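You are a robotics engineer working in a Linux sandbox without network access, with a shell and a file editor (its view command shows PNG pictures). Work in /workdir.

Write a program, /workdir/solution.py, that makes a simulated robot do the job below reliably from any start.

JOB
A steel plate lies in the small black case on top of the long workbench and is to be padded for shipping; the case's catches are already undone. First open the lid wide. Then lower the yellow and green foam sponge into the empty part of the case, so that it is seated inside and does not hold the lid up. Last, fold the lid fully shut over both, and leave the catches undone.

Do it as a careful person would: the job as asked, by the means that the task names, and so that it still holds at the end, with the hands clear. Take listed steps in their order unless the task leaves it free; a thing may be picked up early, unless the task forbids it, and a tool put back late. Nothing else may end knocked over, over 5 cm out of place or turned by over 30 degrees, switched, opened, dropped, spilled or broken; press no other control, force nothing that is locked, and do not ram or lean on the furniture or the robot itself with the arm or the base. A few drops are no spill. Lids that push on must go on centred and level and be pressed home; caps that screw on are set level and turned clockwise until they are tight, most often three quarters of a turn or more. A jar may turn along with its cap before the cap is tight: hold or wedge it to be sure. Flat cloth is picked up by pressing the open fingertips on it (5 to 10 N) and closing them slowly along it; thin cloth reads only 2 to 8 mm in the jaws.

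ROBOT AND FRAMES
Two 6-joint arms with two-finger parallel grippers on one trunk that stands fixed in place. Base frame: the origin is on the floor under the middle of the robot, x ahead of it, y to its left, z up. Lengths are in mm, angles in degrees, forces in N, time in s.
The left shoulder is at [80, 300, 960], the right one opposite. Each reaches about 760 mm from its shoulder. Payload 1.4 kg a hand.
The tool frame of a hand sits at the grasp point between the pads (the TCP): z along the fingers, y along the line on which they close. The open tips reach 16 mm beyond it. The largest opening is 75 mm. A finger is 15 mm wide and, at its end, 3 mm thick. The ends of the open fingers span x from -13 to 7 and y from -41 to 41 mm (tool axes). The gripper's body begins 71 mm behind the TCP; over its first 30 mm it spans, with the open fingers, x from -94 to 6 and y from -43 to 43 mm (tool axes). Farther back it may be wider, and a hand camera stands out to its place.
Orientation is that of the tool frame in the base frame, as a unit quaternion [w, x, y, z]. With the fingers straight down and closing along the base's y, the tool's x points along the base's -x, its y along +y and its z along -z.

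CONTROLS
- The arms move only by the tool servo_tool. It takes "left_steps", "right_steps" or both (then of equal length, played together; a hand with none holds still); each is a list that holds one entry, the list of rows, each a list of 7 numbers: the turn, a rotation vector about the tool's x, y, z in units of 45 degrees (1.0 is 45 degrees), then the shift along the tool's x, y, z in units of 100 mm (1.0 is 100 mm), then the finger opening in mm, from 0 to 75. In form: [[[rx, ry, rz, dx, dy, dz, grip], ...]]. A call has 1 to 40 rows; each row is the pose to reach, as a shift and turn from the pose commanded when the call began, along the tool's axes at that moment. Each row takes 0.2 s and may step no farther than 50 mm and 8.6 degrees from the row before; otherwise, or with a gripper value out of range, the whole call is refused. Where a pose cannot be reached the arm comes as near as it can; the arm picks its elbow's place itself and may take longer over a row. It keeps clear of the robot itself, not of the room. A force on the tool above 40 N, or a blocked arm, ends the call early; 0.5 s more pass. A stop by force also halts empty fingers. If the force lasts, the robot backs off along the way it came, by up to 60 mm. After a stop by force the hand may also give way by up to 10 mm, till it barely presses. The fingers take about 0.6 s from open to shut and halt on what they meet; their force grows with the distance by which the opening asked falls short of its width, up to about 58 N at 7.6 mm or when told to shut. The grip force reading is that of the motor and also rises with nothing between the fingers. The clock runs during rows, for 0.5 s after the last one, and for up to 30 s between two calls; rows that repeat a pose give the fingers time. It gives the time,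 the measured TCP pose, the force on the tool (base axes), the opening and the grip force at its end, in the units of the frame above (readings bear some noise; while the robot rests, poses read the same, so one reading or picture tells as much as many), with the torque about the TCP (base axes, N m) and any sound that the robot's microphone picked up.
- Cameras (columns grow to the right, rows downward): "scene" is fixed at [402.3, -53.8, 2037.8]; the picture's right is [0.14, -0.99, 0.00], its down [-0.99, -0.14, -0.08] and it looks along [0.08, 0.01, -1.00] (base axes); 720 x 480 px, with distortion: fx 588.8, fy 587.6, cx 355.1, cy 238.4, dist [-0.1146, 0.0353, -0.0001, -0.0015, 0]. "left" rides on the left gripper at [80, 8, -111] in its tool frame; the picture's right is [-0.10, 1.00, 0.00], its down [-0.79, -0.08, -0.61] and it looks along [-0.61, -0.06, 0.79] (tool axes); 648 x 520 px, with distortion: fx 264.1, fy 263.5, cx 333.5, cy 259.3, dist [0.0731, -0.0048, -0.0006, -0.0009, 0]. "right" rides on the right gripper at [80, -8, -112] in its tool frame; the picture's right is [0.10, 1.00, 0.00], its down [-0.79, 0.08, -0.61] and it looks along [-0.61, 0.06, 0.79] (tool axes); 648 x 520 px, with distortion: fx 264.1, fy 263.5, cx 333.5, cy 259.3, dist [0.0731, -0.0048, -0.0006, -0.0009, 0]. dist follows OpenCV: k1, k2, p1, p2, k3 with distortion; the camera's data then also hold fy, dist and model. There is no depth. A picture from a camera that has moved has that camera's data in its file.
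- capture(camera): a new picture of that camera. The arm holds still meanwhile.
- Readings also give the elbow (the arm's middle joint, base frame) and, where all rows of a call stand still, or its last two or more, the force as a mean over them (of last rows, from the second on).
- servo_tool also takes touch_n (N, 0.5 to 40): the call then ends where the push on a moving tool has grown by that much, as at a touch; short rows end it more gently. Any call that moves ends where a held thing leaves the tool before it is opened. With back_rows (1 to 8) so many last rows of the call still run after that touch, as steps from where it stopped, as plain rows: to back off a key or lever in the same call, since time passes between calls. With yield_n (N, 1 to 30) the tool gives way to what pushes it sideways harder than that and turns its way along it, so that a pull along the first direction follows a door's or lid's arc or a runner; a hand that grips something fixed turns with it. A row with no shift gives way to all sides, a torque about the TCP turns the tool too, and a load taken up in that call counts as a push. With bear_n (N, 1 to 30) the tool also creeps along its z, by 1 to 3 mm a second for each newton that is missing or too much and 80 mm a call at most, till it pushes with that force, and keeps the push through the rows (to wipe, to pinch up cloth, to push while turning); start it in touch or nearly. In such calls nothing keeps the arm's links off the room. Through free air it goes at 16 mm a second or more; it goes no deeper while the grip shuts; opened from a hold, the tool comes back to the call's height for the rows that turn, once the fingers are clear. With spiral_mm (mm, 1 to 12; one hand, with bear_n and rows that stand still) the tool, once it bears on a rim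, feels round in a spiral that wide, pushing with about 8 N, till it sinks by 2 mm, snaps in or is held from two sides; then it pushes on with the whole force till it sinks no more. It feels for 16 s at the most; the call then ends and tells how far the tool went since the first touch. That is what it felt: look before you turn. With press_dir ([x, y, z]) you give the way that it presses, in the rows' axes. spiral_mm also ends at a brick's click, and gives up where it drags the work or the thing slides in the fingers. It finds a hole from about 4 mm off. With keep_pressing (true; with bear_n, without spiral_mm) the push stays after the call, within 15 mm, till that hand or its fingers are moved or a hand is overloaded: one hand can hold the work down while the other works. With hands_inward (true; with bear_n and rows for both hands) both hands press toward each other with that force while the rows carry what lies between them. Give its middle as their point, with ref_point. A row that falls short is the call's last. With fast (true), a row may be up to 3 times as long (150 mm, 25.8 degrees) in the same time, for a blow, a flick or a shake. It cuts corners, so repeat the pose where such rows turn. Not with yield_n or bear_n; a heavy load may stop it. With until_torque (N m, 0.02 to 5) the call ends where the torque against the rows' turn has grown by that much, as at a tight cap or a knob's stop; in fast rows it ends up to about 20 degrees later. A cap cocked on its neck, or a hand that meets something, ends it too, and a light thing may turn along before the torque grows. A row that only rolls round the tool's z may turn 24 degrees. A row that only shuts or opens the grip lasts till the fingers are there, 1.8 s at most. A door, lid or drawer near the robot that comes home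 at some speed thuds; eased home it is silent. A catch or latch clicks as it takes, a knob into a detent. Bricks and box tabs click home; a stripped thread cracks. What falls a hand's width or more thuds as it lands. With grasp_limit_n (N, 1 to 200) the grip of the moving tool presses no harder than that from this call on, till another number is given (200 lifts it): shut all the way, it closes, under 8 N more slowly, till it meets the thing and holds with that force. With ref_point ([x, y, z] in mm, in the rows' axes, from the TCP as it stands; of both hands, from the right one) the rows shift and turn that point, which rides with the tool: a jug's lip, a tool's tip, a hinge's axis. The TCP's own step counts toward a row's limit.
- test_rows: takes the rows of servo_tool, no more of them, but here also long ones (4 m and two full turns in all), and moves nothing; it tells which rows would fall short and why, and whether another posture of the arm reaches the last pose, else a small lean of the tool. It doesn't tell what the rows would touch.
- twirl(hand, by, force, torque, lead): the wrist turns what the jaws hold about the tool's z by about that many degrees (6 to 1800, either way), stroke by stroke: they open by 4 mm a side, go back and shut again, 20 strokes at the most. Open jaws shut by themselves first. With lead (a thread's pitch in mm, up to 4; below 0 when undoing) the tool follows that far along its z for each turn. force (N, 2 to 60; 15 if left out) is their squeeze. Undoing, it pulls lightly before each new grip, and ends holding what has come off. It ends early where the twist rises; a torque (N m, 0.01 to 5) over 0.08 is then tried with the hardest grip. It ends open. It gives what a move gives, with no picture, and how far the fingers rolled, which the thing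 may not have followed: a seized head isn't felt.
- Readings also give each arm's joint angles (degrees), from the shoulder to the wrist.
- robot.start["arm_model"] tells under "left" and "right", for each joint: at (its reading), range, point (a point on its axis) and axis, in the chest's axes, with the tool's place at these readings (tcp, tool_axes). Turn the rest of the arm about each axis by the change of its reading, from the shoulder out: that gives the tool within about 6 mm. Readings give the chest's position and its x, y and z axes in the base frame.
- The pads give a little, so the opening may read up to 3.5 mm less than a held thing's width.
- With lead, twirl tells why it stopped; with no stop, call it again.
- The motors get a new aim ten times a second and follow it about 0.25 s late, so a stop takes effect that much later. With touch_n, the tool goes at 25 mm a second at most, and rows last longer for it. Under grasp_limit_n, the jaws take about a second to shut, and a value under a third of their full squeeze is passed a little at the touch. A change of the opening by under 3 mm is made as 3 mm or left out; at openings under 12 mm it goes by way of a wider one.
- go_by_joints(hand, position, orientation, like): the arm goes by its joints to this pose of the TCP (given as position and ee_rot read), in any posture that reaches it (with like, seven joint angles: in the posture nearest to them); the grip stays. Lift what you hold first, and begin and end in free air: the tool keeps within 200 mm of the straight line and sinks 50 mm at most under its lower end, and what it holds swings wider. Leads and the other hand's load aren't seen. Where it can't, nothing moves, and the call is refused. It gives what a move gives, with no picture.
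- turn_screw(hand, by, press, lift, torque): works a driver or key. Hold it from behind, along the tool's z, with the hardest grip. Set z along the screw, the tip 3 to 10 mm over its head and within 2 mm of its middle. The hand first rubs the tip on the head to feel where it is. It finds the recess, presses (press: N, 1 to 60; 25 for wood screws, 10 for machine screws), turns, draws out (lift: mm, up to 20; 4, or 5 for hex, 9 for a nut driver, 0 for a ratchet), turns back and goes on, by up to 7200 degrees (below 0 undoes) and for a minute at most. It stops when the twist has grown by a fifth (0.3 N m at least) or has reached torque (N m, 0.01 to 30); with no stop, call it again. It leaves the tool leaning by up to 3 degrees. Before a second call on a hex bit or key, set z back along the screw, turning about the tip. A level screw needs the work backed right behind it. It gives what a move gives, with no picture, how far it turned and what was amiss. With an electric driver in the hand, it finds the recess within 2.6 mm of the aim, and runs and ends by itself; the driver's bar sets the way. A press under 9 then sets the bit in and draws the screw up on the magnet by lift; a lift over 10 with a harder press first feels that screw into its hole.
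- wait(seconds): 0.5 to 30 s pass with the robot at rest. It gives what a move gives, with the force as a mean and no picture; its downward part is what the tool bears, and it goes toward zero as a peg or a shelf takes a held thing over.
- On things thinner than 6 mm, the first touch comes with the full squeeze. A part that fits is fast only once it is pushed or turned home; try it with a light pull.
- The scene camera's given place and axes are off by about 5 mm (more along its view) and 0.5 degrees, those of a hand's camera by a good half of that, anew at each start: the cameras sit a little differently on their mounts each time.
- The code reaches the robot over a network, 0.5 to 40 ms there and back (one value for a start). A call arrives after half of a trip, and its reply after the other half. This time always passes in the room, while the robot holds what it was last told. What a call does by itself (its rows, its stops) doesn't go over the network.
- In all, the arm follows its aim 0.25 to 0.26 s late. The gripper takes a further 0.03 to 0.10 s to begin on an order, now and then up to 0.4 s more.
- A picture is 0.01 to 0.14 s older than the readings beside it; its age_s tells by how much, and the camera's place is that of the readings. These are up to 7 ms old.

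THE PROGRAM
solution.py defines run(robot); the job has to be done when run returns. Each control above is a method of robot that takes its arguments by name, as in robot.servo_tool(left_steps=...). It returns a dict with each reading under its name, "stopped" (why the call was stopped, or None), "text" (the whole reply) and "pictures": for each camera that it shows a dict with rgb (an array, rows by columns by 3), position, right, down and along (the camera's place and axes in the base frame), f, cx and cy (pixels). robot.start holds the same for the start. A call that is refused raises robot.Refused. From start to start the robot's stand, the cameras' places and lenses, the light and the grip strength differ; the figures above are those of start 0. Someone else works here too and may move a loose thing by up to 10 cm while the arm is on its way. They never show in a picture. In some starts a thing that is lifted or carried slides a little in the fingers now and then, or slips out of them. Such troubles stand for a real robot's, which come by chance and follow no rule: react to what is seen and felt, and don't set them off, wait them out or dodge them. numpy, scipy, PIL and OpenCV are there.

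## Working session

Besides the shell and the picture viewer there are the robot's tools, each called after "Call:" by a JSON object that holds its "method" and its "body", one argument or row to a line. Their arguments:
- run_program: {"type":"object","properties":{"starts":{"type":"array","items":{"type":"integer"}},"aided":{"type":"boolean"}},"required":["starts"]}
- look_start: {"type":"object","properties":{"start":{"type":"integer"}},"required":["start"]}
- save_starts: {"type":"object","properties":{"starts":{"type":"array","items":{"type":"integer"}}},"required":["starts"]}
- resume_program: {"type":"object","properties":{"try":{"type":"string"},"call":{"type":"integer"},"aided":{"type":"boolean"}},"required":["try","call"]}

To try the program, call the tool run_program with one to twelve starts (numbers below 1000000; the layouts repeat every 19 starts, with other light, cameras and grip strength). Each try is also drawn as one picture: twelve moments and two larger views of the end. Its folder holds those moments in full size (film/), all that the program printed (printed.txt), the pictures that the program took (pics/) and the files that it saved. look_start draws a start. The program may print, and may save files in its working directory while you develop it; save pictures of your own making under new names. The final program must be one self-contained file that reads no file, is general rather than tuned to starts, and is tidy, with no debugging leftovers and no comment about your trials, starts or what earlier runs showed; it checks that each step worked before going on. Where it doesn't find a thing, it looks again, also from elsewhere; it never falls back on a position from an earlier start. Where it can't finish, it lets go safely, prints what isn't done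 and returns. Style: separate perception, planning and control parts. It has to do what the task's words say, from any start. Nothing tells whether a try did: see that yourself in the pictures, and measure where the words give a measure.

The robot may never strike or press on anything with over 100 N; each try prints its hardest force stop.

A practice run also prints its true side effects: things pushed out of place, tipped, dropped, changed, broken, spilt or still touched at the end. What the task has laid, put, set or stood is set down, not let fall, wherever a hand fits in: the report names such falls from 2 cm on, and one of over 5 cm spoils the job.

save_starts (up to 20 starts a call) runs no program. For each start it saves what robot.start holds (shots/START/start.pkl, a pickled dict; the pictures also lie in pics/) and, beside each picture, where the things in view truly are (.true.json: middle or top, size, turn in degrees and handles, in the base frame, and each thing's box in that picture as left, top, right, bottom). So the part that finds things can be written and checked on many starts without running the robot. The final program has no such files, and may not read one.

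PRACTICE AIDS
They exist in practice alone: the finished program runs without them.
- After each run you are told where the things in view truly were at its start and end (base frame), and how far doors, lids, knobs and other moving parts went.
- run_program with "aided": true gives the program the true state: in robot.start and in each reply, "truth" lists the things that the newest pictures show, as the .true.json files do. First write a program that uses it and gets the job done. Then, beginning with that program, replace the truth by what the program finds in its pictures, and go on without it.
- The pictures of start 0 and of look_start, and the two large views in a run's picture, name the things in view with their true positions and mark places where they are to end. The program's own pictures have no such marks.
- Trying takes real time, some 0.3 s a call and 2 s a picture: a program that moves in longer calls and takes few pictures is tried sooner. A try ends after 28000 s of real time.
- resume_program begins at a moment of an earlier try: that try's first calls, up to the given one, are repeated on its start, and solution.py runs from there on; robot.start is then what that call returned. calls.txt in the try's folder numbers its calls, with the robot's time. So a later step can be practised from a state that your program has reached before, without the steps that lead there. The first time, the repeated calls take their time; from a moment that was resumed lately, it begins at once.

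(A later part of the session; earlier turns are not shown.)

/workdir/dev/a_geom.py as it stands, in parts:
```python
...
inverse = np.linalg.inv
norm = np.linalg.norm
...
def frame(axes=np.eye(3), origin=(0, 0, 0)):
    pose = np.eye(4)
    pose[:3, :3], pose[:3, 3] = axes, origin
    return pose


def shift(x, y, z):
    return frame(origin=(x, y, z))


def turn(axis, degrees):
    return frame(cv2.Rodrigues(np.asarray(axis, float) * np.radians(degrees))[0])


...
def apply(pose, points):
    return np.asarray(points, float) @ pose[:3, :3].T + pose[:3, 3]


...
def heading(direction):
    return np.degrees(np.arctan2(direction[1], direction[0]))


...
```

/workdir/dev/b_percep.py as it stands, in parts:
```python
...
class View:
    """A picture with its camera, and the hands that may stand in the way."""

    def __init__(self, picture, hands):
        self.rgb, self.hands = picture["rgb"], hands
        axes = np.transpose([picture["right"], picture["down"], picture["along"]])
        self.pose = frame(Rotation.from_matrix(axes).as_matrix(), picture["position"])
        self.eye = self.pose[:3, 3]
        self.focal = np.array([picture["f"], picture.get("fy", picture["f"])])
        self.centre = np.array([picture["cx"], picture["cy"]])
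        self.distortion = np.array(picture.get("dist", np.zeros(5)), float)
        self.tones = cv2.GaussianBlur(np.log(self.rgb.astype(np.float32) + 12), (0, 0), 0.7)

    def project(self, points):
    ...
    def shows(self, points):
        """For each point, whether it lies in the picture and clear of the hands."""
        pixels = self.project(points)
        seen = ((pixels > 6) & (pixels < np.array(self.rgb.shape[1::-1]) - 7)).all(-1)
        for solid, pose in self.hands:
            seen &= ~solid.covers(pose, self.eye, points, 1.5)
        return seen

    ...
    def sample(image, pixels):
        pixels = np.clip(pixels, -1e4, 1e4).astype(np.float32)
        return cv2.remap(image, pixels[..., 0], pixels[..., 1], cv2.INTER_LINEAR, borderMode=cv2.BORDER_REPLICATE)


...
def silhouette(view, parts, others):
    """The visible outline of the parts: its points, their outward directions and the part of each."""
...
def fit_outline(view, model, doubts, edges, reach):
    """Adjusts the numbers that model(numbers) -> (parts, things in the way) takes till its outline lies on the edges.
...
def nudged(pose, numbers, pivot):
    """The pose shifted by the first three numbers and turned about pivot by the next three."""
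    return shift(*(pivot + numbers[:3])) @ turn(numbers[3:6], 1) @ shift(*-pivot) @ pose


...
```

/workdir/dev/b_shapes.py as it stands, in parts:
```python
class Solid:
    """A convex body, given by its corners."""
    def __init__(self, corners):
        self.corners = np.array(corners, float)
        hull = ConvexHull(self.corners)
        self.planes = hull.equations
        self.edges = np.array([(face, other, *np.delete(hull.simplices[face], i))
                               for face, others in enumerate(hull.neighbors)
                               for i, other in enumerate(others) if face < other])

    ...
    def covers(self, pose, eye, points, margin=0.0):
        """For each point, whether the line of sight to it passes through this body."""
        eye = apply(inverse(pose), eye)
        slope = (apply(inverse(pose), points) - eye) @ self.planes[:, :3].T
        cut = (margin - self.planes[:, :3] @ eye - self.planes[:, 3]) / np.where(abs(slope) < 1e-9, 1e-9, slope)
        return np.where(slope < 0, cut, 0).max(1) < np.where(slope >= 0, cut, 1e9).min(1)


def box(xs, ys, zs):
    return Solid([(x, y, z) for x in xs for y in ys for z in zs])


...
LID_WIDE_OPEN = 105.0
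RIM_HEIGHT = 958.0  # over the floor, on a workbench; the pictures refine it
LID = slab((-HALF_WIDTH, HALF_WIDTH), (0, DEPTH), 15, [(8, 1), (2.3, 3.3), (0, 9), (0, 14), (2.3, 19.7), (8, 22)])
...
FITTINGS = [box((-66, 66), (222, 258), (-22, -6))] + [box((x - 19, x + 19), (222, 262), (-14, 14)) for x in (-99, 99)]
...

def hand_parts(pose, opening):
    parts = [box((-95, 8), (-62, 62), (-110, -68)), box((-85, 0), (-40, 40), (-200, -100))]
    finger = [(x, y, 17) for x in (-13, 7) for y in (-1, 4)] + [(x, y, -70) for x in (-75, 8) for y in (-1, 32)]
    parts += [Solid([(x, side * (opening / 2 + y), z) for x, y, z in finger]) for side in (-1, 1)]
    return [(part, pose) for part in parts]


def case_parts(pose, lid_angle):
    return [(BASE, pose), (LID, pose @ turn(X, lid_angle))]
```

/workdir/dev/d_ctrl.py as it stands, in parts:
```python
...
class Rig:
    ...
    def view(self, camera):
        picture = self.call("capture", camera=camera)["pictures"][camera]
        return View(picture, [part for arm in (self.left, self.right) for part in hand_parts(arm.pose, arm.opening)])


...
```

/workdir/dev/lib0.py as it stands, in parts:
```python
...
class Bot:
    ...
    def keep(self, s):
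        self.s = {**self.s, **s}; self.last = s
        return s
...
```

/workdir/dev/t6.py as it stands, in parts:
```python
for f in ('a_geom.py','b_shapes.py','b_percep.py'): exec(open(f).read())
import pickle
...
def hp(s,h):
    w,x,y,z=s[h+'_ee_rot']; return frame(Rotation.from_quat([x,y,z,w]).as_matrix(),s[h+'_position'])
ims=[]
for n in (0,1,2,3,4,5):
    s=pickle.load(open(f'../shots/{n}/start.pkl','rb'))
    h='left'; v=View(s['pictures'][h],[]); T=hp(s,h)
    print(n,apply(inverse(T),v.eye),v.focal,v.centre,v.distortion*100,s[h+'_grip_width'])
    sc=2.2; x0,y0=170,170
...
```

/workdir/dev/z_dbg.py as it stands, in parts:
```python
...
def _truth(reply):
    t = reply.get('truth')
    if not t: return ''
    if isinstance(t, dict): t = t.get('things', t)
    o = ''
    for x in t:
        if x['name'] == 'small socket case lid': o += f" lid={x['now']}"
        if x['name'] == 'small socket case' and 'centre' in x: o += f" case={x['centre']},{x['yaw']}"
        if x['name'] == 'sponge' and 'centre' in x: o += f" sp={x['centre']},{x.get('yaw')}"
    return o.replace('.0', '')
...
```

View /tmp/a.png

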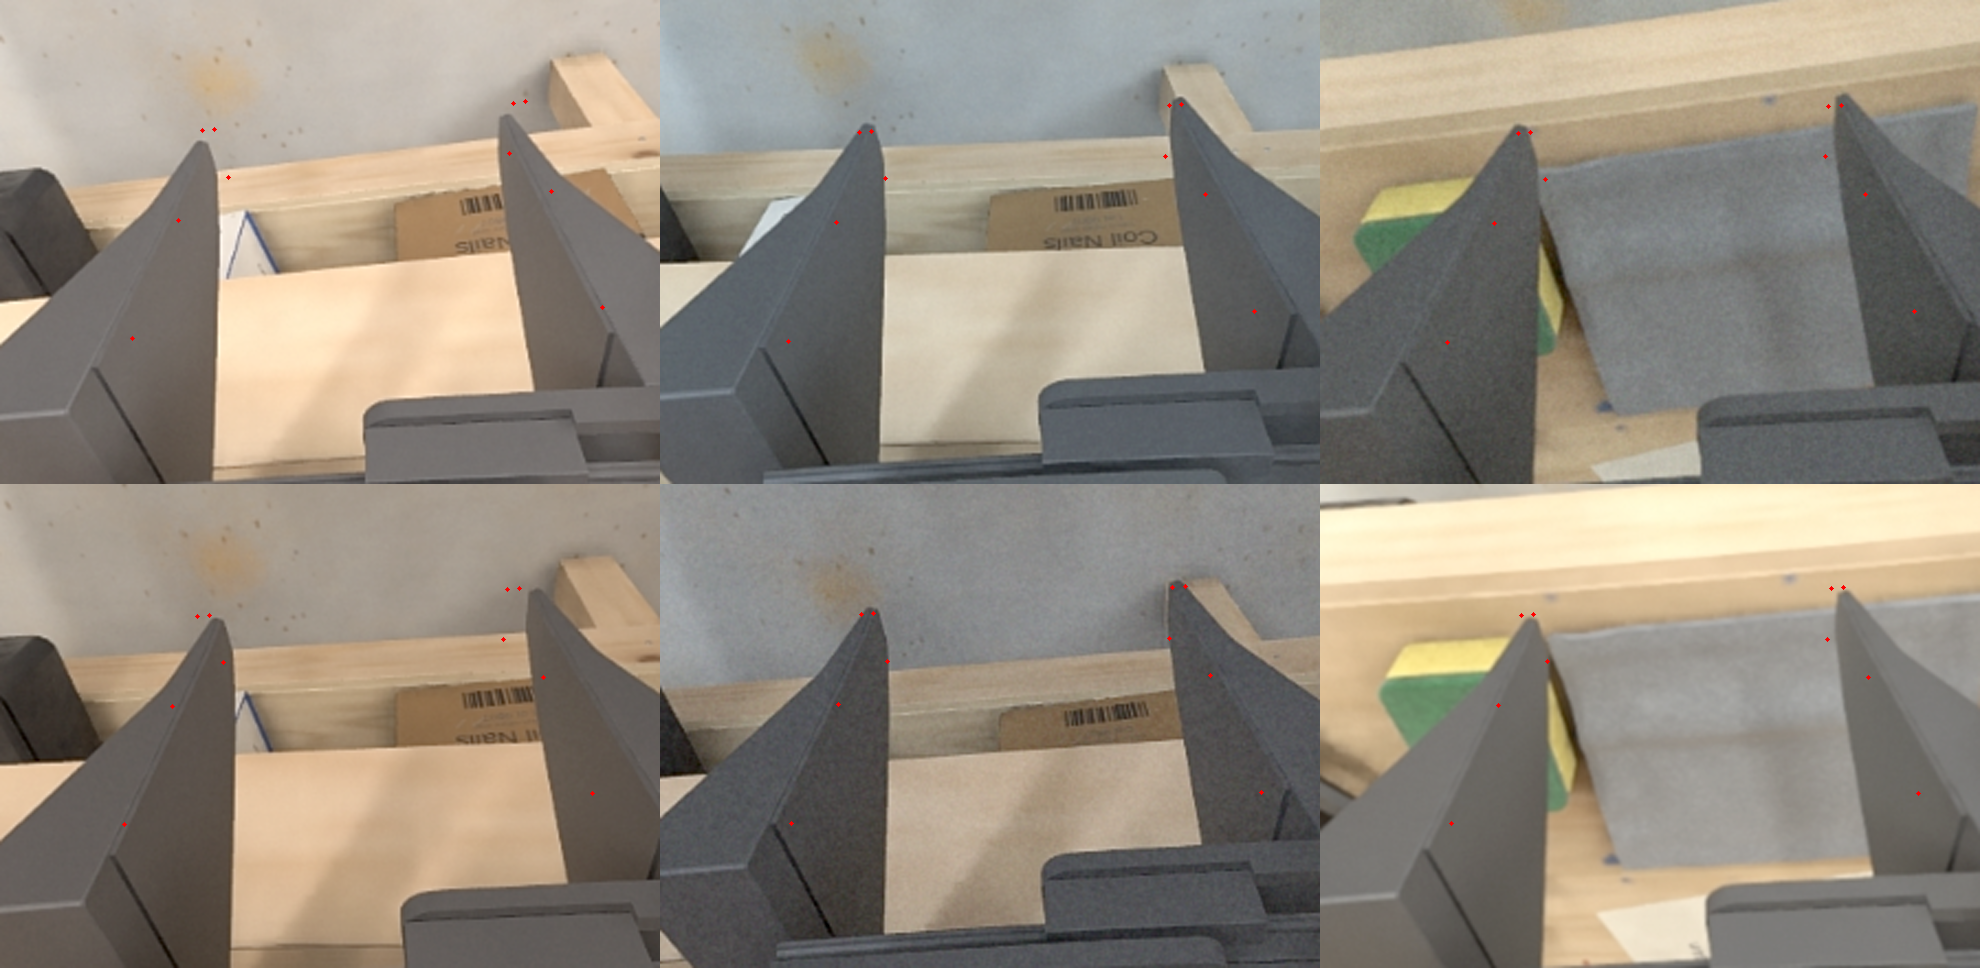

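```bash
cd /workdir/dev; cat > shp.py <<'EOF'
for f in ('a_geom.py','b_shapes.py','b_percep.py'): exec(open('/workdir/dev/'+f).read())
import pickle, time, glob
from scipy.optimize import least_squares
from scipy.sparse import lil_matrix
np.set_printoptions(precision=2, suppress=True, linewidth=170)
def hp(s,h):
    w,x,y,z=s[h+'_ee_rot']; return frame(Rotation.from_quat([x,y,z,w]).as_matrix(),s[h+'_position'])
def edge_pts(view,parts,others,edges,reach=3):
    points,normals,owners=silhouette(view,parts,others)
    px=view.project(points); out=view.project(points+.5*normals)-px; out/=norm(out,axis=1,keepdims=True)
    off=np.arange(-reach-1.5,reach+1.6,.5); E=edges(view,px[:,None]+off[:,None]*out[:,None]); off=off[3:-3]
    k=E.argmax(1); q=E.max(1); ok=(q>.25)&(k>0)&(k<len(off)-1)
    i=np.arange(len(k))[ok]; k=k[ok]; a,b,c=E[i,k-1],E[i,k],E[i,k+1]
    r=off[k]+.25*(a-c)/np.minimum(a-2*b+c,-1e-6)
    uv=px[ok]+r[:,None]*out[ok]
    K=np.array([[view.focal[0],0,view.centre[0]],[0,view.focal[1],view.centre[1]],[0,0,1]])
    xy=cv2.undistortPointsIter(uv[:,None],K,view.distortion,None,None,(3,30,1e-8))[:,0]
    return np.c_[xy,np.ones(len(xy))],uv,owners[ok],points[ok]
def sdist(view,corners,rays):
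    # signed angular distance (px) of rays from the cone round the corners (camera frame)
    L=apply(inverse(view.pose),corners); L/=norm(L,axis=1,keepdims=True)
    h=ConvexHull(np.vstack([L,[0,0,0]])); pl=h.equations[(h.simplices==len(L)).any(1),:3]
    return ((rays/norm(rays,axis=1,keepdims=True))@pl.T).max(1)*view.focal[0]
def solve(obs,corners_fn,p0,psig,nsig):
    # obs: (view,rays,owners,ctx,n0); corners_fn(p,ctx,n)->list of corner arrays
    k=len(p0); m=len(obs[0][4])
    def f(x):
        r=[(x[:k]-p0)/psig]
        for i,(v,rays,own,ctx,n0) in enumerate(obs):
            n=x[k+i*m:k+i*m+m]; C=corners_fn(x[:k],ctx,n); d=np.zeros(len(rays))
            for j,c in enumerate(C):
                if (own==j).any(): d[own==j]=sdist(v,c,rays[own==j])
            r+=[np.sign(d)*np.sqrt(np.log1p((d/.7)**2))*.6,n/(nsig(ctx) if callable(nsig) else nsig)]
        return np.concatenate(r)
    x0=np.concatenate([p0]+[o[4] for o in obs]); S=lil_matrix((len(f(x0)),len(x0)),dtype=int); S[:,:k]=1; a=k
    for i,o in enumerate(obs): b=a+len(o[1])+m; S[a:b,k+i*m:k+i*m+m]=1; a=b
    from scipy.optimize._numdiff import approx_derivative
    def jac(x): return approx_derivative(f,x,'2-point',abs_step=.02,sparsity=S).toarray()
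    r=least_squares(f,x0,jac,max_nfev=15)
    print('cost',round(r.cost,1),'n',len(r.fun))
    return r.x[:k],r.x[k:].reshape(-1,m)
def draw(view,parts,others,sc=1.,crop=None):
    im=(255*(view.rgb[...,::-1]/255.)**.7).astype(np.uint8); o=np.zeros(2)
    if crop: im=im[crop[1]:crop[1]+crop[3],crop[0]:crop[0]+crop[2]]; o=np.array(crop[:2])
    im=cv2.resize(im,None,fx=sc,fy=sc,interpolation=cv2.INTER_CUBIC)
    for q in view.project(silhouette(view,parts,others)[0]): cv2.circle(im,tuple(((q-o+.5)*sc).astype(int)),1,(0,0,255),-1)
    return im
def grid(ims,c,out='/tmp/a.png'):
    H=max(a.shape[0] for a in ims);W=max(a.shape[1] for a in ims)
    M=np.zeros((H*((len(ims)+c-1)//c),W*c,3),np.uint8)
    for i,a in enumerate(ims): M[i//c*H:i//c*H+a.shape[0],i%c*W:i%c*W+a.shape[1]]=a
    cv2.imwrite(out,M)
EOF
cat > t7.py <<'EOF'
exec(open('shp.py').read())
def secs(p):
    z0,xa0,t0,xa1,t1,zk,xa2,t2,xa3,t3,xb,y0=p
    return [(z0,xa0,t0),(10,xa1,t1),(zk,xa2,t2),(-55,xa3,t3)],xb,y0
def fcorners(p,g):
    S,xb,y0=secs(p)
    return [np.array([(x,sd*(g/2+y),z) for z,xa,t in ss for x in (xa,xb) for y in (y0,t)]) for sd in (-1,1) for ss in (S[:3],S[2:])]
BODY=box((-95,0),(-70,70),(-110,-50))
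p=np.array([16,-6,3,-13,4,-15,-25,10,-50,28,7,0.]); psig=np.array([3,5,1,5,2,8,10,5,20,10,.3,.3])
D=[]
for n in range(19):
    s=pickle.load(open(f'../shots/{n}/start.pkl','rb'))
    for h in ('left','right'): D.append((View(s['pictures'][h],[]),hp(s,h),s[h+'_grip_width']))
for it in range(4):
    obs=[]; ms=[]
    for v,T,g in D:
        sol=[Solid(c) for c in fcorners(p,g)]
        cut=box((-100,30),(-100,100),(-70,-45))
        def model(n): return [(S,T@shift(*n)) for S in sol],[(cut,T@shift(*n))]
        n,m=fit_outline(v,model,(4,4,4),dark_edges,20); ms.append(m)
        rays,uv,own,_=edge_pts(v,*model(n),dark_edges,8 if it<2 else 3)
        obs.append((v,rays,own,(T,g),n))
    print('matched',np.array(ms))
    p,N=solve(obs,lambda p,ctx,n:[apply(ctx[0]@shift(*n),c) for c in fcorners(p,ctx[1])],p,psig,3.)
    print(p,N.mean(0),N.std(0))
print(N.T)
grid([draw(v,[(Solid(c),T@shift(*n)) for c in fcorners(p,g)],[(cut,T@shift(*n))],2.2,(170,170,300,220)) for (v,T,g),n in list(zip(D,N))[:6]],3)
EOF
time python3 t7.py
```

```text
matched [0.93 0.59 0.92 0.57 1.   1.   0.97 0.33 0.92 0.32 0.89 0.83 0.85 0.52 0.9  0.5  0.96 0.9  0.96 0.56 0.94 0.5  1.   1.   0.77 0.55 1.   0.92 0.96 1.   0.96 0.97 0.88
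 0.2  0.96 0.97 0.28 0.93]
cost 85.3 n 1059
[ 14.49  -3.72   2.42  -8.48   3.23 -16.37 -27.08   8.09 -50.    28.     6.89  -0.11] [-0.24 -0.18 -0.11] [2.27 2.32 2.51]
matched [1.   0.54 1.   0.52 1.   1.   0.96 0.38 1.   0.54 0.88 0.92 0.97 0.56 1.   0.52 1.   0.88 1.   0.5  1.   0.5  1.   1.   1.   0.6  1.   0.86 1.   1.   1.   1.   1.
 0.21 0.96 1.   0.52 1.  ]
cost 74.5 n 921
[ 13.88  -3.87   2.25  -7.48   2.94 -17.5  -26.39   7.9  -50.    28.     6.82  -0.31] [-0.18 -0.17 -0.03] [2.34 2.25 2.38]
matched [1.   0.54 1.   0.5  1.   1.   0.96 0.4  1.   0.54 0.87 0.92 0.96 0.56 1.   0.52 1.   0.88 1.   0.52 1.   0.5  1.   1.   1.   0.58 1.   0.86 1.   1.   1.   1.   1.
 0.85 0.96 1.   0.52 1.  ]
cost 48.6 n 884
[ 13.44  -3.71   2.13  -7.1    2.74 -18.3  -25.92   7.83 -50.    28.     6.81  -0.43] [-0.01 -0.17 -0.02] [2.45 2.26 2.4 ]
matched [1.   0.54 1.   0.5  1.   1.   0.96 0.38 1.   0.54 0.92 0.92 0.96 0.54 1.   0.5  1.   0.88 1.   0.5  1.   0.5  1.   1.   1.   0.58 1.   0.86 1.   1.   1.   1.   1.
 0.84 0.96 1.   0.88 1.  ]
cost 52.2 n 887
[ 13.28  -3.58   2.05  -6.96   2.63 -18.9  -25.73   7.84 -50.    28.     6.83  -0.53] [ 0.04 -0.12 -0.01] [2.59 2.26 2.48]
[[-2.25 -0.24  2.81 -0.29  5.56 -0.41  2.24 -0.9   0.8  -2.06  1.02  1.82 -1.75  0.34 -3.29 -1.44  1.22  1.88  3.04  2.19 -5.28  0.35  3.77  0.01  2.49 -0.61  0.71
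   1.86  0.4  -0.76  2.49 -3.16  3.71 -5.61  1.23 -2.34 -5.83 -2.2 ]
 [-2.74 -1.72  0.87  0.19  0.99 -1.82  4.57 -2.17  0.26 -3.96  1.38 -0.11  0.1   0.94 -2.35 -0.19  1.51 -3.31  1.75  0.54  3.73  0.03  0.08  2.38  1.52  3.04  1.2
   1.79 -2.94 -0.9  -4.29  0.7  -2.42  2.63 -5.41  1.5   0.13 -2.03]
 [ 1.48  0.44  1.77 -0.22 -2.29 -3.96 -2.28  0.77  4.39 -0.63 -0.46 -2.89 -5.14 -1.97  2.67 -0.49  1.94 -3.94  2.05  1.11  3.15  0.3  -2.93 -1.18 -3.91 -0.03 -2.34
   2.02  2.49  1.22 -0.28  0.77 -4.14  3.77 -0.35  2.08  3.95  2.64]]
real	0m19.530s
user	0m23.241s
sys	0m0.548s
```

View /tmp/a.png

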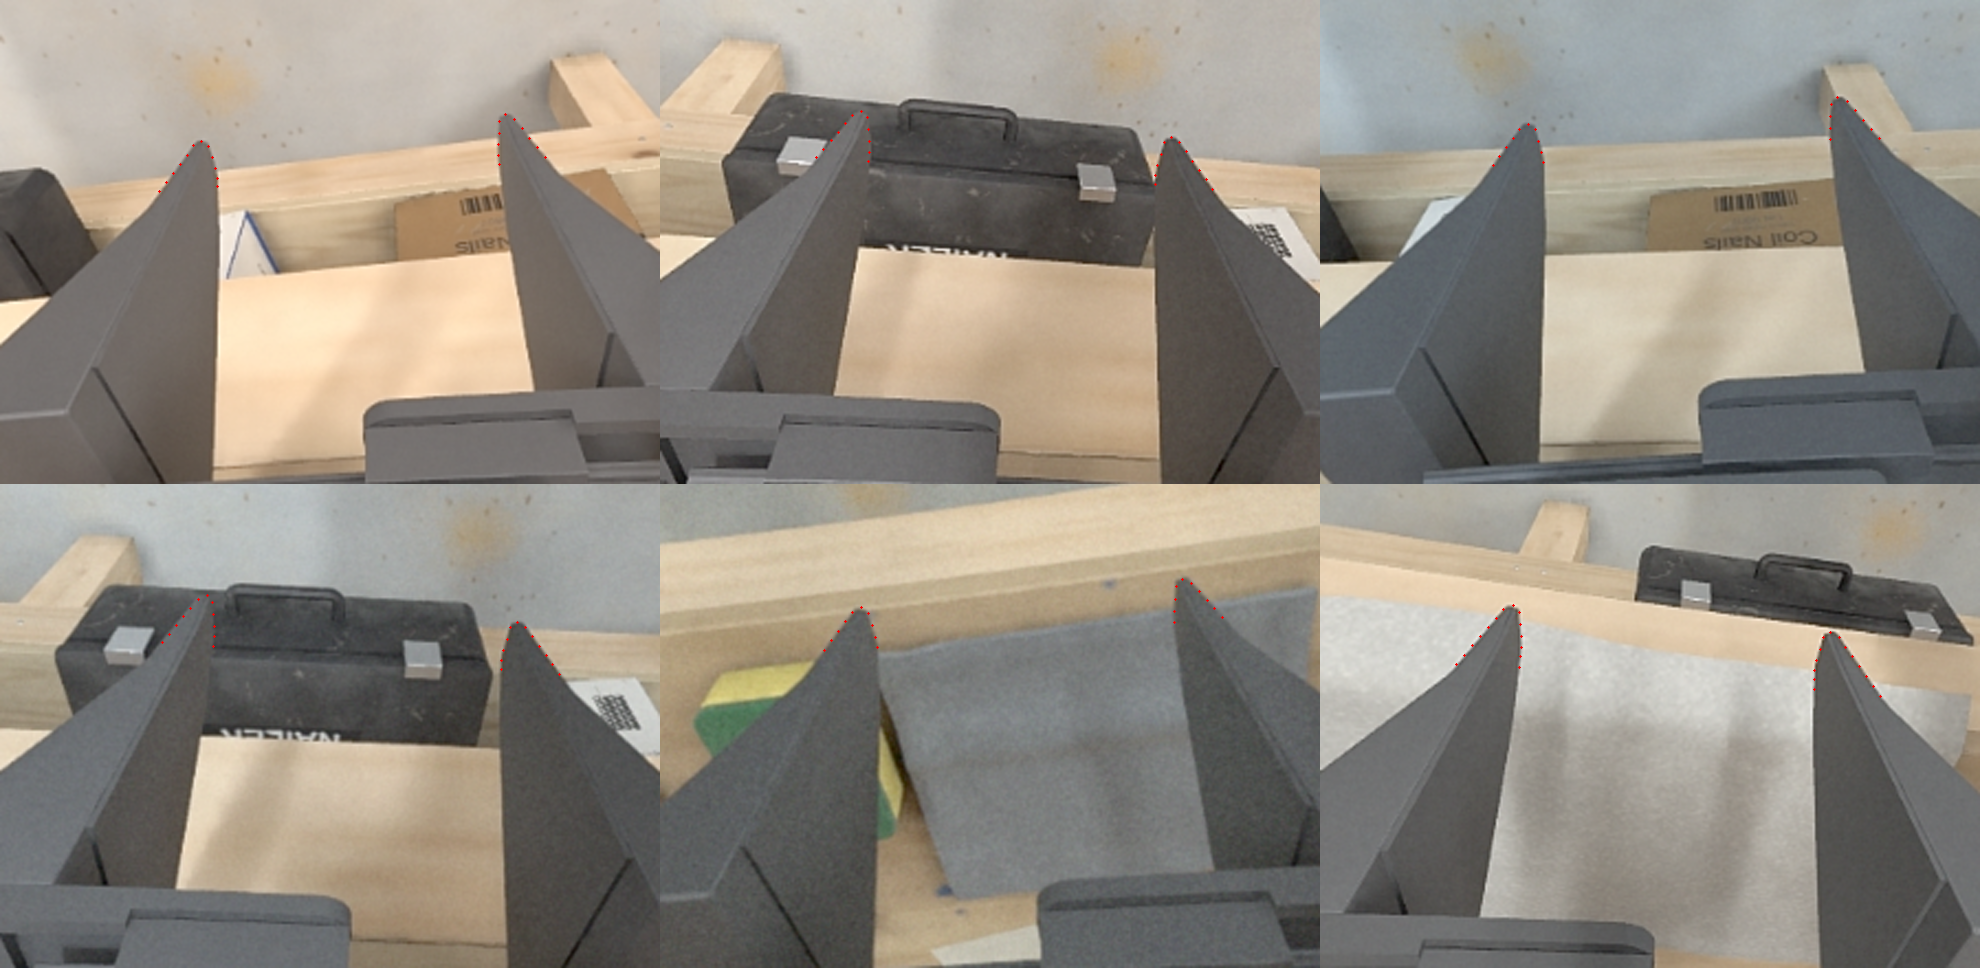

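```bash
cd /workdir/dev; python3 - <<'EOF'
s=open('t7.py').read()
s=s.replace("(-55,xa3,t3)","(-45,xa3,t3)").replace("p=np.array([16,-6,3,-13,4,-15,-25,10,-50,28,7,0.]); psig=np.array([3,5,1,5,2,8,10,5,20,10,.3,.3])",
 "p=np.array([16,-4,2.3,-8,3,-18,-26,8,-43,22,5.5,0.]); psig=np.array([.1,5,1,5,2,8,10,5,20,10,1,.05])")
s=s.replace("        cut=box((-100,30),(-100,100),(-70,-45))\n","        cuts=[box((-95,6),(-70,70),(-110,-66))]+[box((-70,9),sorted((sd*(g/2-1),sd*(g/2+35))),(-70,-43)) for sd in (-1,1)]\n")
s=s.replace("[(cut,T@shift(*n))]","[(cut,T@shift(*n)) for cut in cuts]")
s=s.replace("(170,170,300,220)","(150,170,360,220)").replace("2.2,","1.8,")
open('t7.py','w').write(s)
EOF
time python3 t7.py | tail -12
```

```text
cost 160.0 n 3082
[ 15.91  -4.67   2.66 -11.37   3.    -9.14 -25.1    6.91 -47.41  21.4    5.89   0.09] [-0.02 -0.15 -0.7 ] [2.89 2.16 3.04]
matched [0.9  0.66 0.98 0.7  0.94 0.98 0.92 0.57 0.98 0.69 0.89 0.97 0.89 0.67 0.98 0.69 0.93 0.95 0.9  0.71 0.98 0.68 0.92 0.97 0.91 0.72 0.89 0.94 0.95 0.98 0.92 0.97 0.96
 0.91 0.92 0.97 0.92 0.98]
cost 165.9 n 3071
[ 15.89  -4.65   2.82 -11.23   3.    -8.12 -24.36   6.76 -47.48  21.38   5.73   0.1 ] [-0.02 -0.16 -0.53] [2.91 2.16 3.08]
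[[-2.46 -0.48  2.71 -0.12  5.52 -0.71  2.15 -1.28  0.53 -6.11  1.05  2.02 -1.55  0.67 -3.49 -2.17  1.05  1.89  2.82  4.1  -5.44  1.08  3.88  0.01  2.36  2.69  0.77
   1.87  0.18 -1.02  2.33 -3.24  3.64 -5.82  1.06 -2.67 -6.09 -2.42]
 [-2.71 -1.58  0.77  0.1   1.11 -1.7   4.65 -2.12  0.16 -1.75  1.34  0.03  0.04  0.85 -2.5   0.38  1.24 -3.32  1.69 -0.6   3.64 -0.37 -0.08  2.38  1.44  0.76  1.18
   1.99 -3.   -0.72 -4.36  0.86 -2.52  2.77 -5.74  1.56  0.14 -1.94]
 [ 1.07  0.36  1.25 -1.37 -2.68 -4.27 -2.91  2.8   4.23  5.31 -1.11 -3.75 -6.48 -3.16  2.06  0.28  1.39 -4.79  1.58 -2.8   2.62 -1.4  -3.61 -1.59 -4.69 -6.82 -2.86
   1.87  2.46  0.88 -0.54  0.16 -4.64  3.56 -0.69  1.92  4.13  2.27]]
real	0m21.883s
user	0m26.939s
sys	0m0.479s
```

View /tmp/a.png

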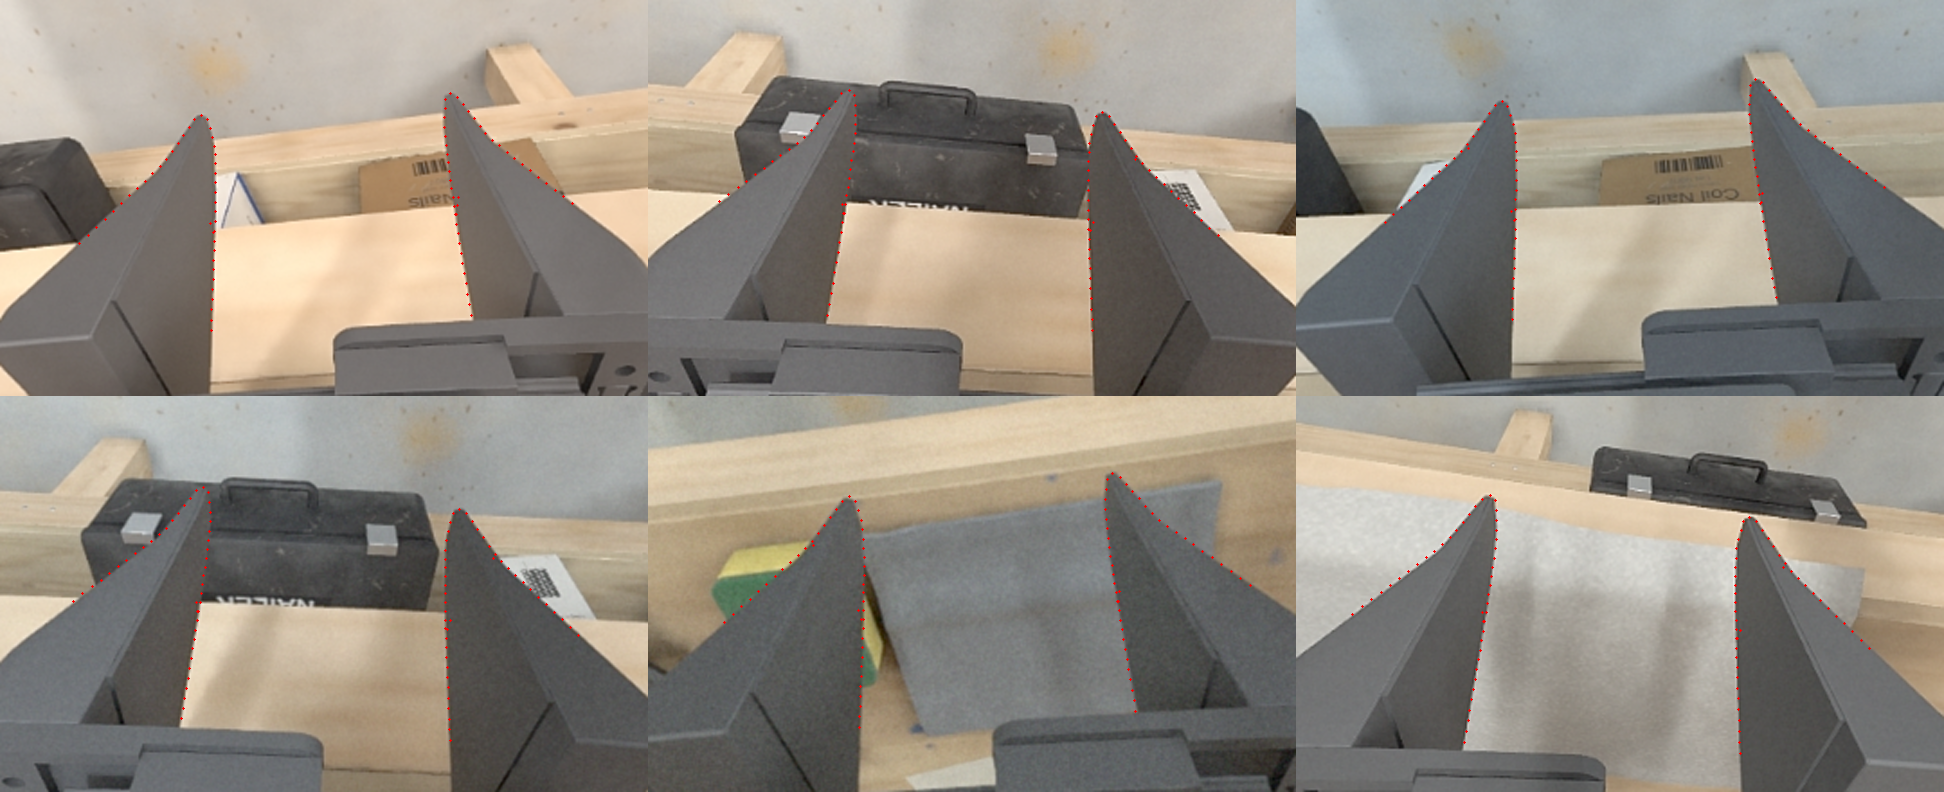

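```bash
cd /workdir/dev; python3 - <<'EOF'
s=open('b_shapes.py').read()
a=s.index('def hand_parts'); b=s.index('def case_parts')
s=s[:a]+'''FINGER_SECTIONS = [(16, -4.7, 2.8), (10, -11.2, 3.0), (-8, -24.4, 6.8), (-45, -47.5, 21.4)]  # z, least x, thickness
FINGER_HALVES = [Solid([(x, y, z) for z, back, thickness in sections for x in (back, 5.7) for y in (0, thickness)])
                 for sections in (FINGER_SECTIONS[:3], FINGER_SECTIONS[2:])]
FINGER_ROOT = box((-70, 9), (-1, 35), (-70, -43))
HAND_BODY = [box((-95, 6), (-70, 70), (-110, -66)), box((-85, 0), (-40, 40), (-200, -100))]


def hand_parts(pose, opening):
    """The ends of the fingers, and the rest of the hand."""
    sides = [pose @ np.diag([1, side, 1, 1]) @ shift(0, opening / 2, 0) for side in (-1, 1)]
    return ([(half, side) for side in sides for half in FINGER_HALVES],
            [(FINGER_ROOT, side) for side in sides] + [(part, pose) for part in HAND_BODY])


'''+s[b:]
open('b_shapes.py','w').write(s)
s=open('b_percep.py').read()
s=s.replace('''    def __init__(self, picture, hands):''','''    def __init__(self, picture, hands=(), offset=0):''').replace('''picture["position"])
''','''picture["position"] + offset)
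''').replace("seen &= ~solid.covers(pose, self.eye, points, 1.5)","seen &= ~solid.covers(pose, self.eye, points, 2.5)")
s+='''

def fit_mount(picture, pose, opening):
    """How far a hand's camera sits from its given place (tool axes), judged by the fingers that it shows."""
    offset, matched = fit_outline(View(picture), lambda numbers: hand_parts(pose @ shift(*-numbers), opening),
                                  (3.5, 3.5, 3.5), dark_edges, 20)
    return offset, matched


def greenness(view, pixels):
    """High on the sponge's green and yellow, whatever the light; near 0 on wood, steel and plastic."""
    weights = np.float32([-1, 2, -1])
    return view.sample(view.tones, pixels) @ weights - np.median(view.tones[::8, ::8] @ weights)


def sponge_edges(view, pixels):
    level = np.clip(greenness(view, pixels), -0.1, 0.6)
    return np.maximum(level[:, :-6] - level[:, 6:], 0)
'''
open('b_percep.py','w').write(s)
EOF
cat >> shp.py <<'EOF'
def mount_of(n,h):
    s=pickle.load(open(f'/workdir/shots/{n}/start.pkl','rb')); return fit_mount(s['pictures'][h],hp(s,h),s[h+'_grip_width'])
def hands(s): return [p for h in ('left','right') for grp in hand_parts(hp(s,h),s[h+'_grip_width']) for p in grp]
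EOF
cat > t8.py <<'EOF'
exec(open('shp.py').read())
for f in sorted(glob.glob('../runs/01[23]_*/snap*t.pkl')):
    s=pickle.load(open(f,'rb')); h=f.split('_')[-1][:-4]
    n,m=fit_mount(s['pictures'][h],hp(s,h),s[h+'_grip_width']); print(f[8:],s[h+'_grip_width'],n,round(m,2))
print(mount_of(0,'left'),mount_of(0,'right'))
EOF
python3 t8.py
```

```text
012_start0/snap004_right.pkl 55.0 [0.08 0.67 1.  ] 0.86
012_start0/snap006_left.pkl 50.0 [0.72 1.95 1.56] 0.49
012_start0/snap010_left.pkl 50.0 [0.38 2.24 0.89] 0.46
012_start0/snap016_right.pkl 55.0 [0.15 0.25 1.3 ] 0.88
012_start0/snap019_right.pkl 55.0 [0.12 0.41 0.44] 0.7
012_start0/snap023_right.pkl 55.0 [-0.08  0.66  0.52] 0.68
012_start0/snap026_left.pkl 50.0 [0.92 2.03 1.34] 0.62
012_start0/snap028_right.pkl 32.2 [-0.34  0.67  2.14] 0.88
012_start0/snap030_right.pkl 32.0 [0.28 1.09 1.59] 0.88
012_start0/snap032_right.pkl 32.0 [0.42 1.06 1.21] 0.88
012_start0/snap034_right.pkl 32.2 [0.54 1.14 0.97] 0.91
012_start0/snap036_right.pkl 55.0 [0.15 1.33 1.18] 0.98
012_start0/snap037_left.pkl 50.0 [0.98 2.15 1.21] 0.68
013_start0/snap002_left.pkl 75.0 [ 2.58  2.45 -0.94] 0.74
013_start0/snap008_left.pkl 75.0 [ 2.71  2.6  -0.77] 0.71
013_start0/snap010_left.pkl 75.0 [ 2.77  1.8  -0.14] 0.42
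013_start0/snap016_left.pkl 75.0 [ 2.49  2.7  -0.61] 0.7
(array([ 2.29,  2.73, -0.54]), np.float64(0.898876404494382)) (array([0.33, 1.61, 0.1 ]), np.float64(0.6888888888888889))
```

```bash
cd /workdir/dev; cat > t9.py <<'EOF'
exec(open('shp.py').read())
def truth(s):
    t=s['truth']; t=t['things'] if isinstance(t,dict) else t
    return {x['name']:x for x in t if 'centre' in x}
def cs(xs,ys,radius,profile):
    middles = [(xs[1] - radius, ys[1] - radius), (xs[0] + radius, ys[1] - radius),(xs[0] + radius, ys[0] + radius), (xs[1] - radius, ys[0] + radius)]
    return np.array([(x + (radius - inset) * np.cos(angle), y + (radius - inset) * np.sin(angle), height) for quarter, (x, y) in enumerate(middles) for angle in np.radians(90 * quarter + np.linspace(0, 90, 4)) for inset, height in profile])
names='hw v0 v1 rc z0 z1 rt rb bhw bv0 bv1 brc bz0 brb'.split()
def shape(p):
    hw,v0,v1,rc,z0,z1,rt,rb,bhw,bv0,bv1,brc,bz0,brb=p; k=.293
    return (cs((-bhw,bhw),(bv0,bv1),brc,[(brb,bz0),(k*brb,bz0+k*brb),(0,bz0+brb),(0,0)]),
            cs((-hw,hw),(v0,v1),rc,[(rb,z0),(k*rb,z0+k*rb),(0,z0+rb),(0,z1-rt),(k*rt,z1-k*rt),(rt,z1)]))
p=np.array([150,0,220,15,1,22,8,6,150,0,220,15,-38,2.]); psig=np.array([.2,2,2,5,2,2,4,4,2,2,2,5,2,3])
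M={h:mount_of(0,h)[0] for h in ('left','right')}
D=[]
for f in sorted(glob.glob('../runs/0*/snap*t.pkl')):
    s=pickle.load(open(f,'rb')); h=f.split('_')[-1][:-4]
    if 'truth' not in s: continue
    tr=truth(s)
    if 'small socket case lid' not in tr: continue
    lid=tr['small socket case lid']; T=shift(*lid['pivot'])@turn(Z,heading(lid['axis'])); P=hp(s,h)
    D.append((View(s['pictures'][h],hands(s),P[:3,:3]@M[h]),T,lid['now'],P[:3,3],f))
print(len(D))
for it in range(3):
    obs=[];ms=[];keep=[]
    B,Ld=[Solid(c) for c in shape(p)]
    for v,T,a,piv,f in D:
        def model(n):
            P=nudged(T,n,piv); return [(B,P),(Ld,P@turn(X,a))],[(x,P) for x in FITTINGS]
        n,m=fit_outline(v,model,(10,10,10,4,4,4),dark_edges,30); ms.append(m)
        if m<.7: continue
        rays,uv,own,_=edge_pts(v,*model(n),dark_edges,5 if it<1 else 3)
        obs.append((v,rays,own,(T,a,piv),n)); keep.append((v,T,a,piv,f))
    print(np.array(ms))
    def cf(p,ctx,n):
        P=nudged(ctx[0],n,ctx[2]); b,l=shape(p); return [apply(P,b),apply(P@turn(X,ctx[1]),l)]
    p,N=solve(obs,cf,p,psig,np.array([10,10,10,4,4,4.]))
    print(dict(zip(names,p.round(1).tolist())))
for k,n in zip(keep,N): print(k[4][8:],k[2],n)
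EOF
time python3 t9.py
```

```text
63
[1.   0.96 0.97 1.   0.95 0.93 0.95 0.93 0.95 0.91 0.95 0.93 0.95 0.93 0.9  0.93 0.95 0.91 0.95 0.92 0.95 0.94 0.96 0.96 0.97 0.97 0.96 0.94 0.97 0.94 0.96 0.96 0.97
 0.93 0.95 0.95 0.9  0.91 0.98 0.96 1.   0.94 0.9  1.   0.83 0.91 0.89 0.98 0.83 1.   0.97 0.99 0.99 0.95 0.91 0.91 0.93 0.96 0.93 0.92 0.   0.2  0.  ]
cost 176.6 n 4439
{'hw': 150.0, 'v0': 0.5, 'v1': 219.3, 'rc': 14.2, 'z0': 3.0, 'z1': 23.4, 'rt': 8.9, 'rb': 8.1, 'bhw': 150.4, 'bv0': -0.1, 'bv1': 219.0, 'brc': 19.4, 'bz0': -37.6, 'brb': 3.4}
[0.97 0.97 0.97 1.   0.95 0.94 0.95 0.92 0.97 0.95 0.95 0.95 0.95 0.9  0.92 0.96 0.95 0.93 0.97 0.93 0.97 0.95 0.97 0.96 0.97 0.95 0.96 0.9  0.97 0.96 0.98 0.94 0.97
 0.94 0.94 0.99 0.9  0.91 0.98 0.98 1.   0.96 0.9  1.   0.88 0.96 0.94 0.98 0.87 1.   0.98 0.97 1.   0.91 0.9  0.94 0.92 0.96 0.95 0.83 0.   0.16 0.  ]
cost 126.0 n 4402
{'hw': 150.0, 'v0': 1.4, 'v1': 219.5, 'rc': 14.4, 'z0': 3.9, 'z1': 24.1, 'rt': 9.1, 'rb': 7.9, 'bhw': 150.7, 'bv0': 1.7, 'bv1': 218.7, 'brc': 19.4, 'bz0': -37.0, 'brb': 3.3}
[0.99 0.97 0.95 1.   0.95 0.93 0.97 0.92 0.95 0.94 0.95 0.94 0.95 0.91 0.92 0.96 0.95 0.94 0.95 0.95 0.95 0.97 0.97 0.97 0.97 0.95 0.96 0.94 0.97 0.94 0.98 0.96 0.95
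 0.96 0.94 0.99 0.89 0.93 0.98 0.98 1.   0.96 0.9  1.   0.88 0.96 0.92 0.98 0.87 1.   0.99 0.97 0.99 0.91 0.92 0.94 0.94 0.96 0.95 0.82 0.   0.1  0.  ]
cost 126.6 n 4423
{'hw': 150.0, 'v0': 1.3, 'v1': 219.4, 'rc': 14.3, 'z0': 4.0, 'z1': 24.2, 'rt': 9.2, 'rb': 8.0, 'bhw': 150.7, 'bv0': 2.4, 'bv1': 218.7, 'brc': 19.6, 'bz0': -36.7, 'brb': 3.1}
002_start0/snap01_left.pkl -0.0 [ 0.81 -4.88  3.33 -2.   -0.49  1.76]
002_start0/snap03_left.pkl -0.0 [ 0.25 -5.85  4.27 -1.94 -0.26  1.87]
002_start0/snap04_left.pkl -0.0 [ 0.44 -4.87  4.14 -1.86 -0.33  1.91]
002_start0/snap05_right.pkl -0.0 [-0.62 -0.14  1.46  2.55  0.23 -1.7 ]
002_start0/snap06_right.pkl -0.0 [-1.72  1.58  0.57  2.76  0.14 -1.51]
003_start0/snap01_left.pkl -0.0 [-0.76 -6.05  5.89 -2.23 -0.36  1.7 ]
003_start0/snap02_right.pkl -0.0 [-1.77  2.52  0.2   2.76  0.12 -1.61]
003_start0/snap03_left.pkl -0.0 [-1.14 -6.25  5.71 -2.31 -0.27  1.76]
003_start0/snap04_right.pkl -0.0 [-1.9   2.37  0.33  2.76  0.11 -1.55]
003_start0/snap05_left.pkl -0.0 [-1.25 -5.87  6.1  -2.43 -0.26  1.85]
003_start0/snap06_right.pkl -0.0 [-1.66  2.3   0.17  2.76  0.13 -1.55]
003_start0/snap07_left.pkl -0.0 [ 0.26 -3.33  6.6  -2.3  -0.43  2.13]
003_start0/snap08_right.pkl -0.0 [-1.83  2.3   0.3   2.68  0.09 -1.65]
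004_start0/snap01_left.pkl -0.0 [ 0.66 -4.9   4.2  -1.88 -0.34  1.88]
004_start0/snap02_left.pkl -0.0 [-0.63 -6.39  5.11 -2.21 -0.34  1.85]
004_start0/snap03_left.pkl -0.0 [-0.41 -5.82  6.03 -2.24 -0.46  2.01]
004_start0/snap04_right.pkl -0.0 [-1.9   1.9   0.6   2.77  0.19 -1.53]
004_start0/snap05_left.pkl -0.0 [-0.75 -6.19  5.47 -2.37 -0.34  1.87]
004_start0/snap06_right.pkl -0.0 [-1.78  2.5   0.31  2.78  0.14 -1.57]
004_start0/snap07_left.pkl -0.0 [ 0.64 -3.81  5.93 -2.15 -0.46  2.26]
004_start0/snap08_right.pkl -0.0 [-1.82  2.4   0.37  2.75  0.14 -1.55]
005_start0/snap01_right.pkl -0.0 [-1.69  1.99  0.2   2.77  0.15 -1.56]
005_start0/snap02_right.pkl -0.0 [-2.45  0.79  0.81  3.04  0.3  -1.27]
005_start0/snap03_right.pkl -0.0 [-1.43  1.54  0.24  3.08  0.28 -1.17]
005_start0/snap04_left.pkl -0.0 [ 2.2  -2.38  3.25 -1.65 -0.54  2.11]
005_start0/snap05_left.pkl -0.0 [-0.61 -3.65  3.16 -1.68 -0.52  2.59]
005_start0/snap06_right.pkl -0.0 [-2.4  -1.24  2.05  2.81  0.12 -1.2 ]
006_start0/snap01_right.pkl -0.0 [-2.27 -1.37  1.3   3.07  0.18 -0.76]
006_start0/snap02_left.pkl 0.2 [ 2.8  -2.8   2.96 -1.71 -0.5   1.99]
006_start0/snap03_right.pkl 0.2 [-0.35 -0.08  3.37  2.69 -0.17 -1.88]
007_start0/snap01_left.pkl 17.7 [ 0.1  -3.19  2.54 -1.89 -0.66  2.51]
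007_start0/snap02_right.pkl 17.7 [-1.6   0.49  3.17  2.81 -0.35 -1.31]
008_start0/snap01_left.pkl -0.0 [ 0.77 -4.8   4.86 -2.   -0.69  2.18]
008_start0/snap02_left.pkl -0.0 [-0.5  -6.55  4.37 -2.11 -0.42  2.09]
008_start0/snap03_left.pkl -0.0 [-0.52 -7.44  6.09 -2.51 -0.7   1.99]
008_start0/snap04_left.pkl -0.0 [-0.78 -5.62  6.53 -2.76 -0.38  1.73]
008_start0/snap05_right.pkl -0.0 [-3.9  -0.46  2.87  2.57  0.61 -1.61]
009_start0/snap01_left.pkl -0.0 [-0.4  -6.69  4.44 -2.13 -0.41  2.11]
009_start0/snap02_left.pkl -0.0 [-1.18 -6.17  6.88 -2.64 -0.21  1.58]
010_start0/snap01_left.pkl -0.0 [ 0.91 -1.45  5.13 -2.05 -0.74  2.19]
010_start0/snap02_left.pkl -0.0 [ 1.1  -3.63  4.82 -2.41 -0.58  1.54]
010_start0/snap03_left.pkl -0.0 [ 1.45 -2.01  5.66 -3.21 -0.23  1.03]
010_start0/snap04_right.pkl -0.0 [-3.5  -0.66  1.54  2.82  0.5  -1.19]
011_start0/snap01_left.pkl -0.0 [ 1.23 -3.74  4.84 -2.4  -0.55  1.54]
011_start0/snap02_left.pkl -0.0 [ 1.24 -5.53  6.99 -2.4  -0.48  0.39]
011_start0/snap03_left.pkl 5.2 [ 3.05 -3.57  7.25 -2.74 -0.59  0.85]
012_start0/snap004_right.pkl -0.0 [-2.76  1.71  1.32  3.07  0.46 -0.99]
012_start0/snap006_left.pkl -0.0 [ 0.17 -3.79  5.37 -2.28 -0.36  1.4 ]
012_start0/snap010_left.pkl -0.0 [ 1.08 -4.45  6.17 -2.35 -0.32  0.69]
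012_start0/snap016_right.pkl 19.8 [-2.81  1.65  0.42  3.13  0.25 -0.77]
012_start0/snap019_right.pkl 19.8 [-1.67  1.02  1.49  3.1   0.22 -1.08]
012_start0/snap023_right.pkl 19.9 [-2.34  1.59  1.75  2.99  0.04 -1.05]
012_start0/snap026_left.pkl 18.5 [ 3.42  1.03  3.99 -2.49 -0.58  1.23]
012_start0/snap028_right.pkl 41.2 [-1.67  3.18  5.18  2.34  0.13 -1.65]
012_start0/snap030_right.pkl 74.0 [-0.83  4.22  6.75  1.33  0.27 -1.29]
012_start0/snap032_right.pkl 95.4 [ 0.69  5.29  9.42  1.17 -0.14 -1.05]
012_start0/snap034_right.pkl 105.0 [ 1.19  3.6   9.82  0.47  0.75 -0.86]
012_start0/snap036_right.pkl 105.0 [ 0.98  5.08  9.9   0.57  0.56 -0.79]
012_start0/snap037_left.pkl 105.0 [-3.43  0.02  7.38 -2.   -0.49  2.25]
013_start0/snap002_left.pkl 105.0 [ 0.54 -0.99  4.79 -3.21 -2.68  2.25]
real	0m58.706s
user	1m6.233s
sys	0m1.234s
```

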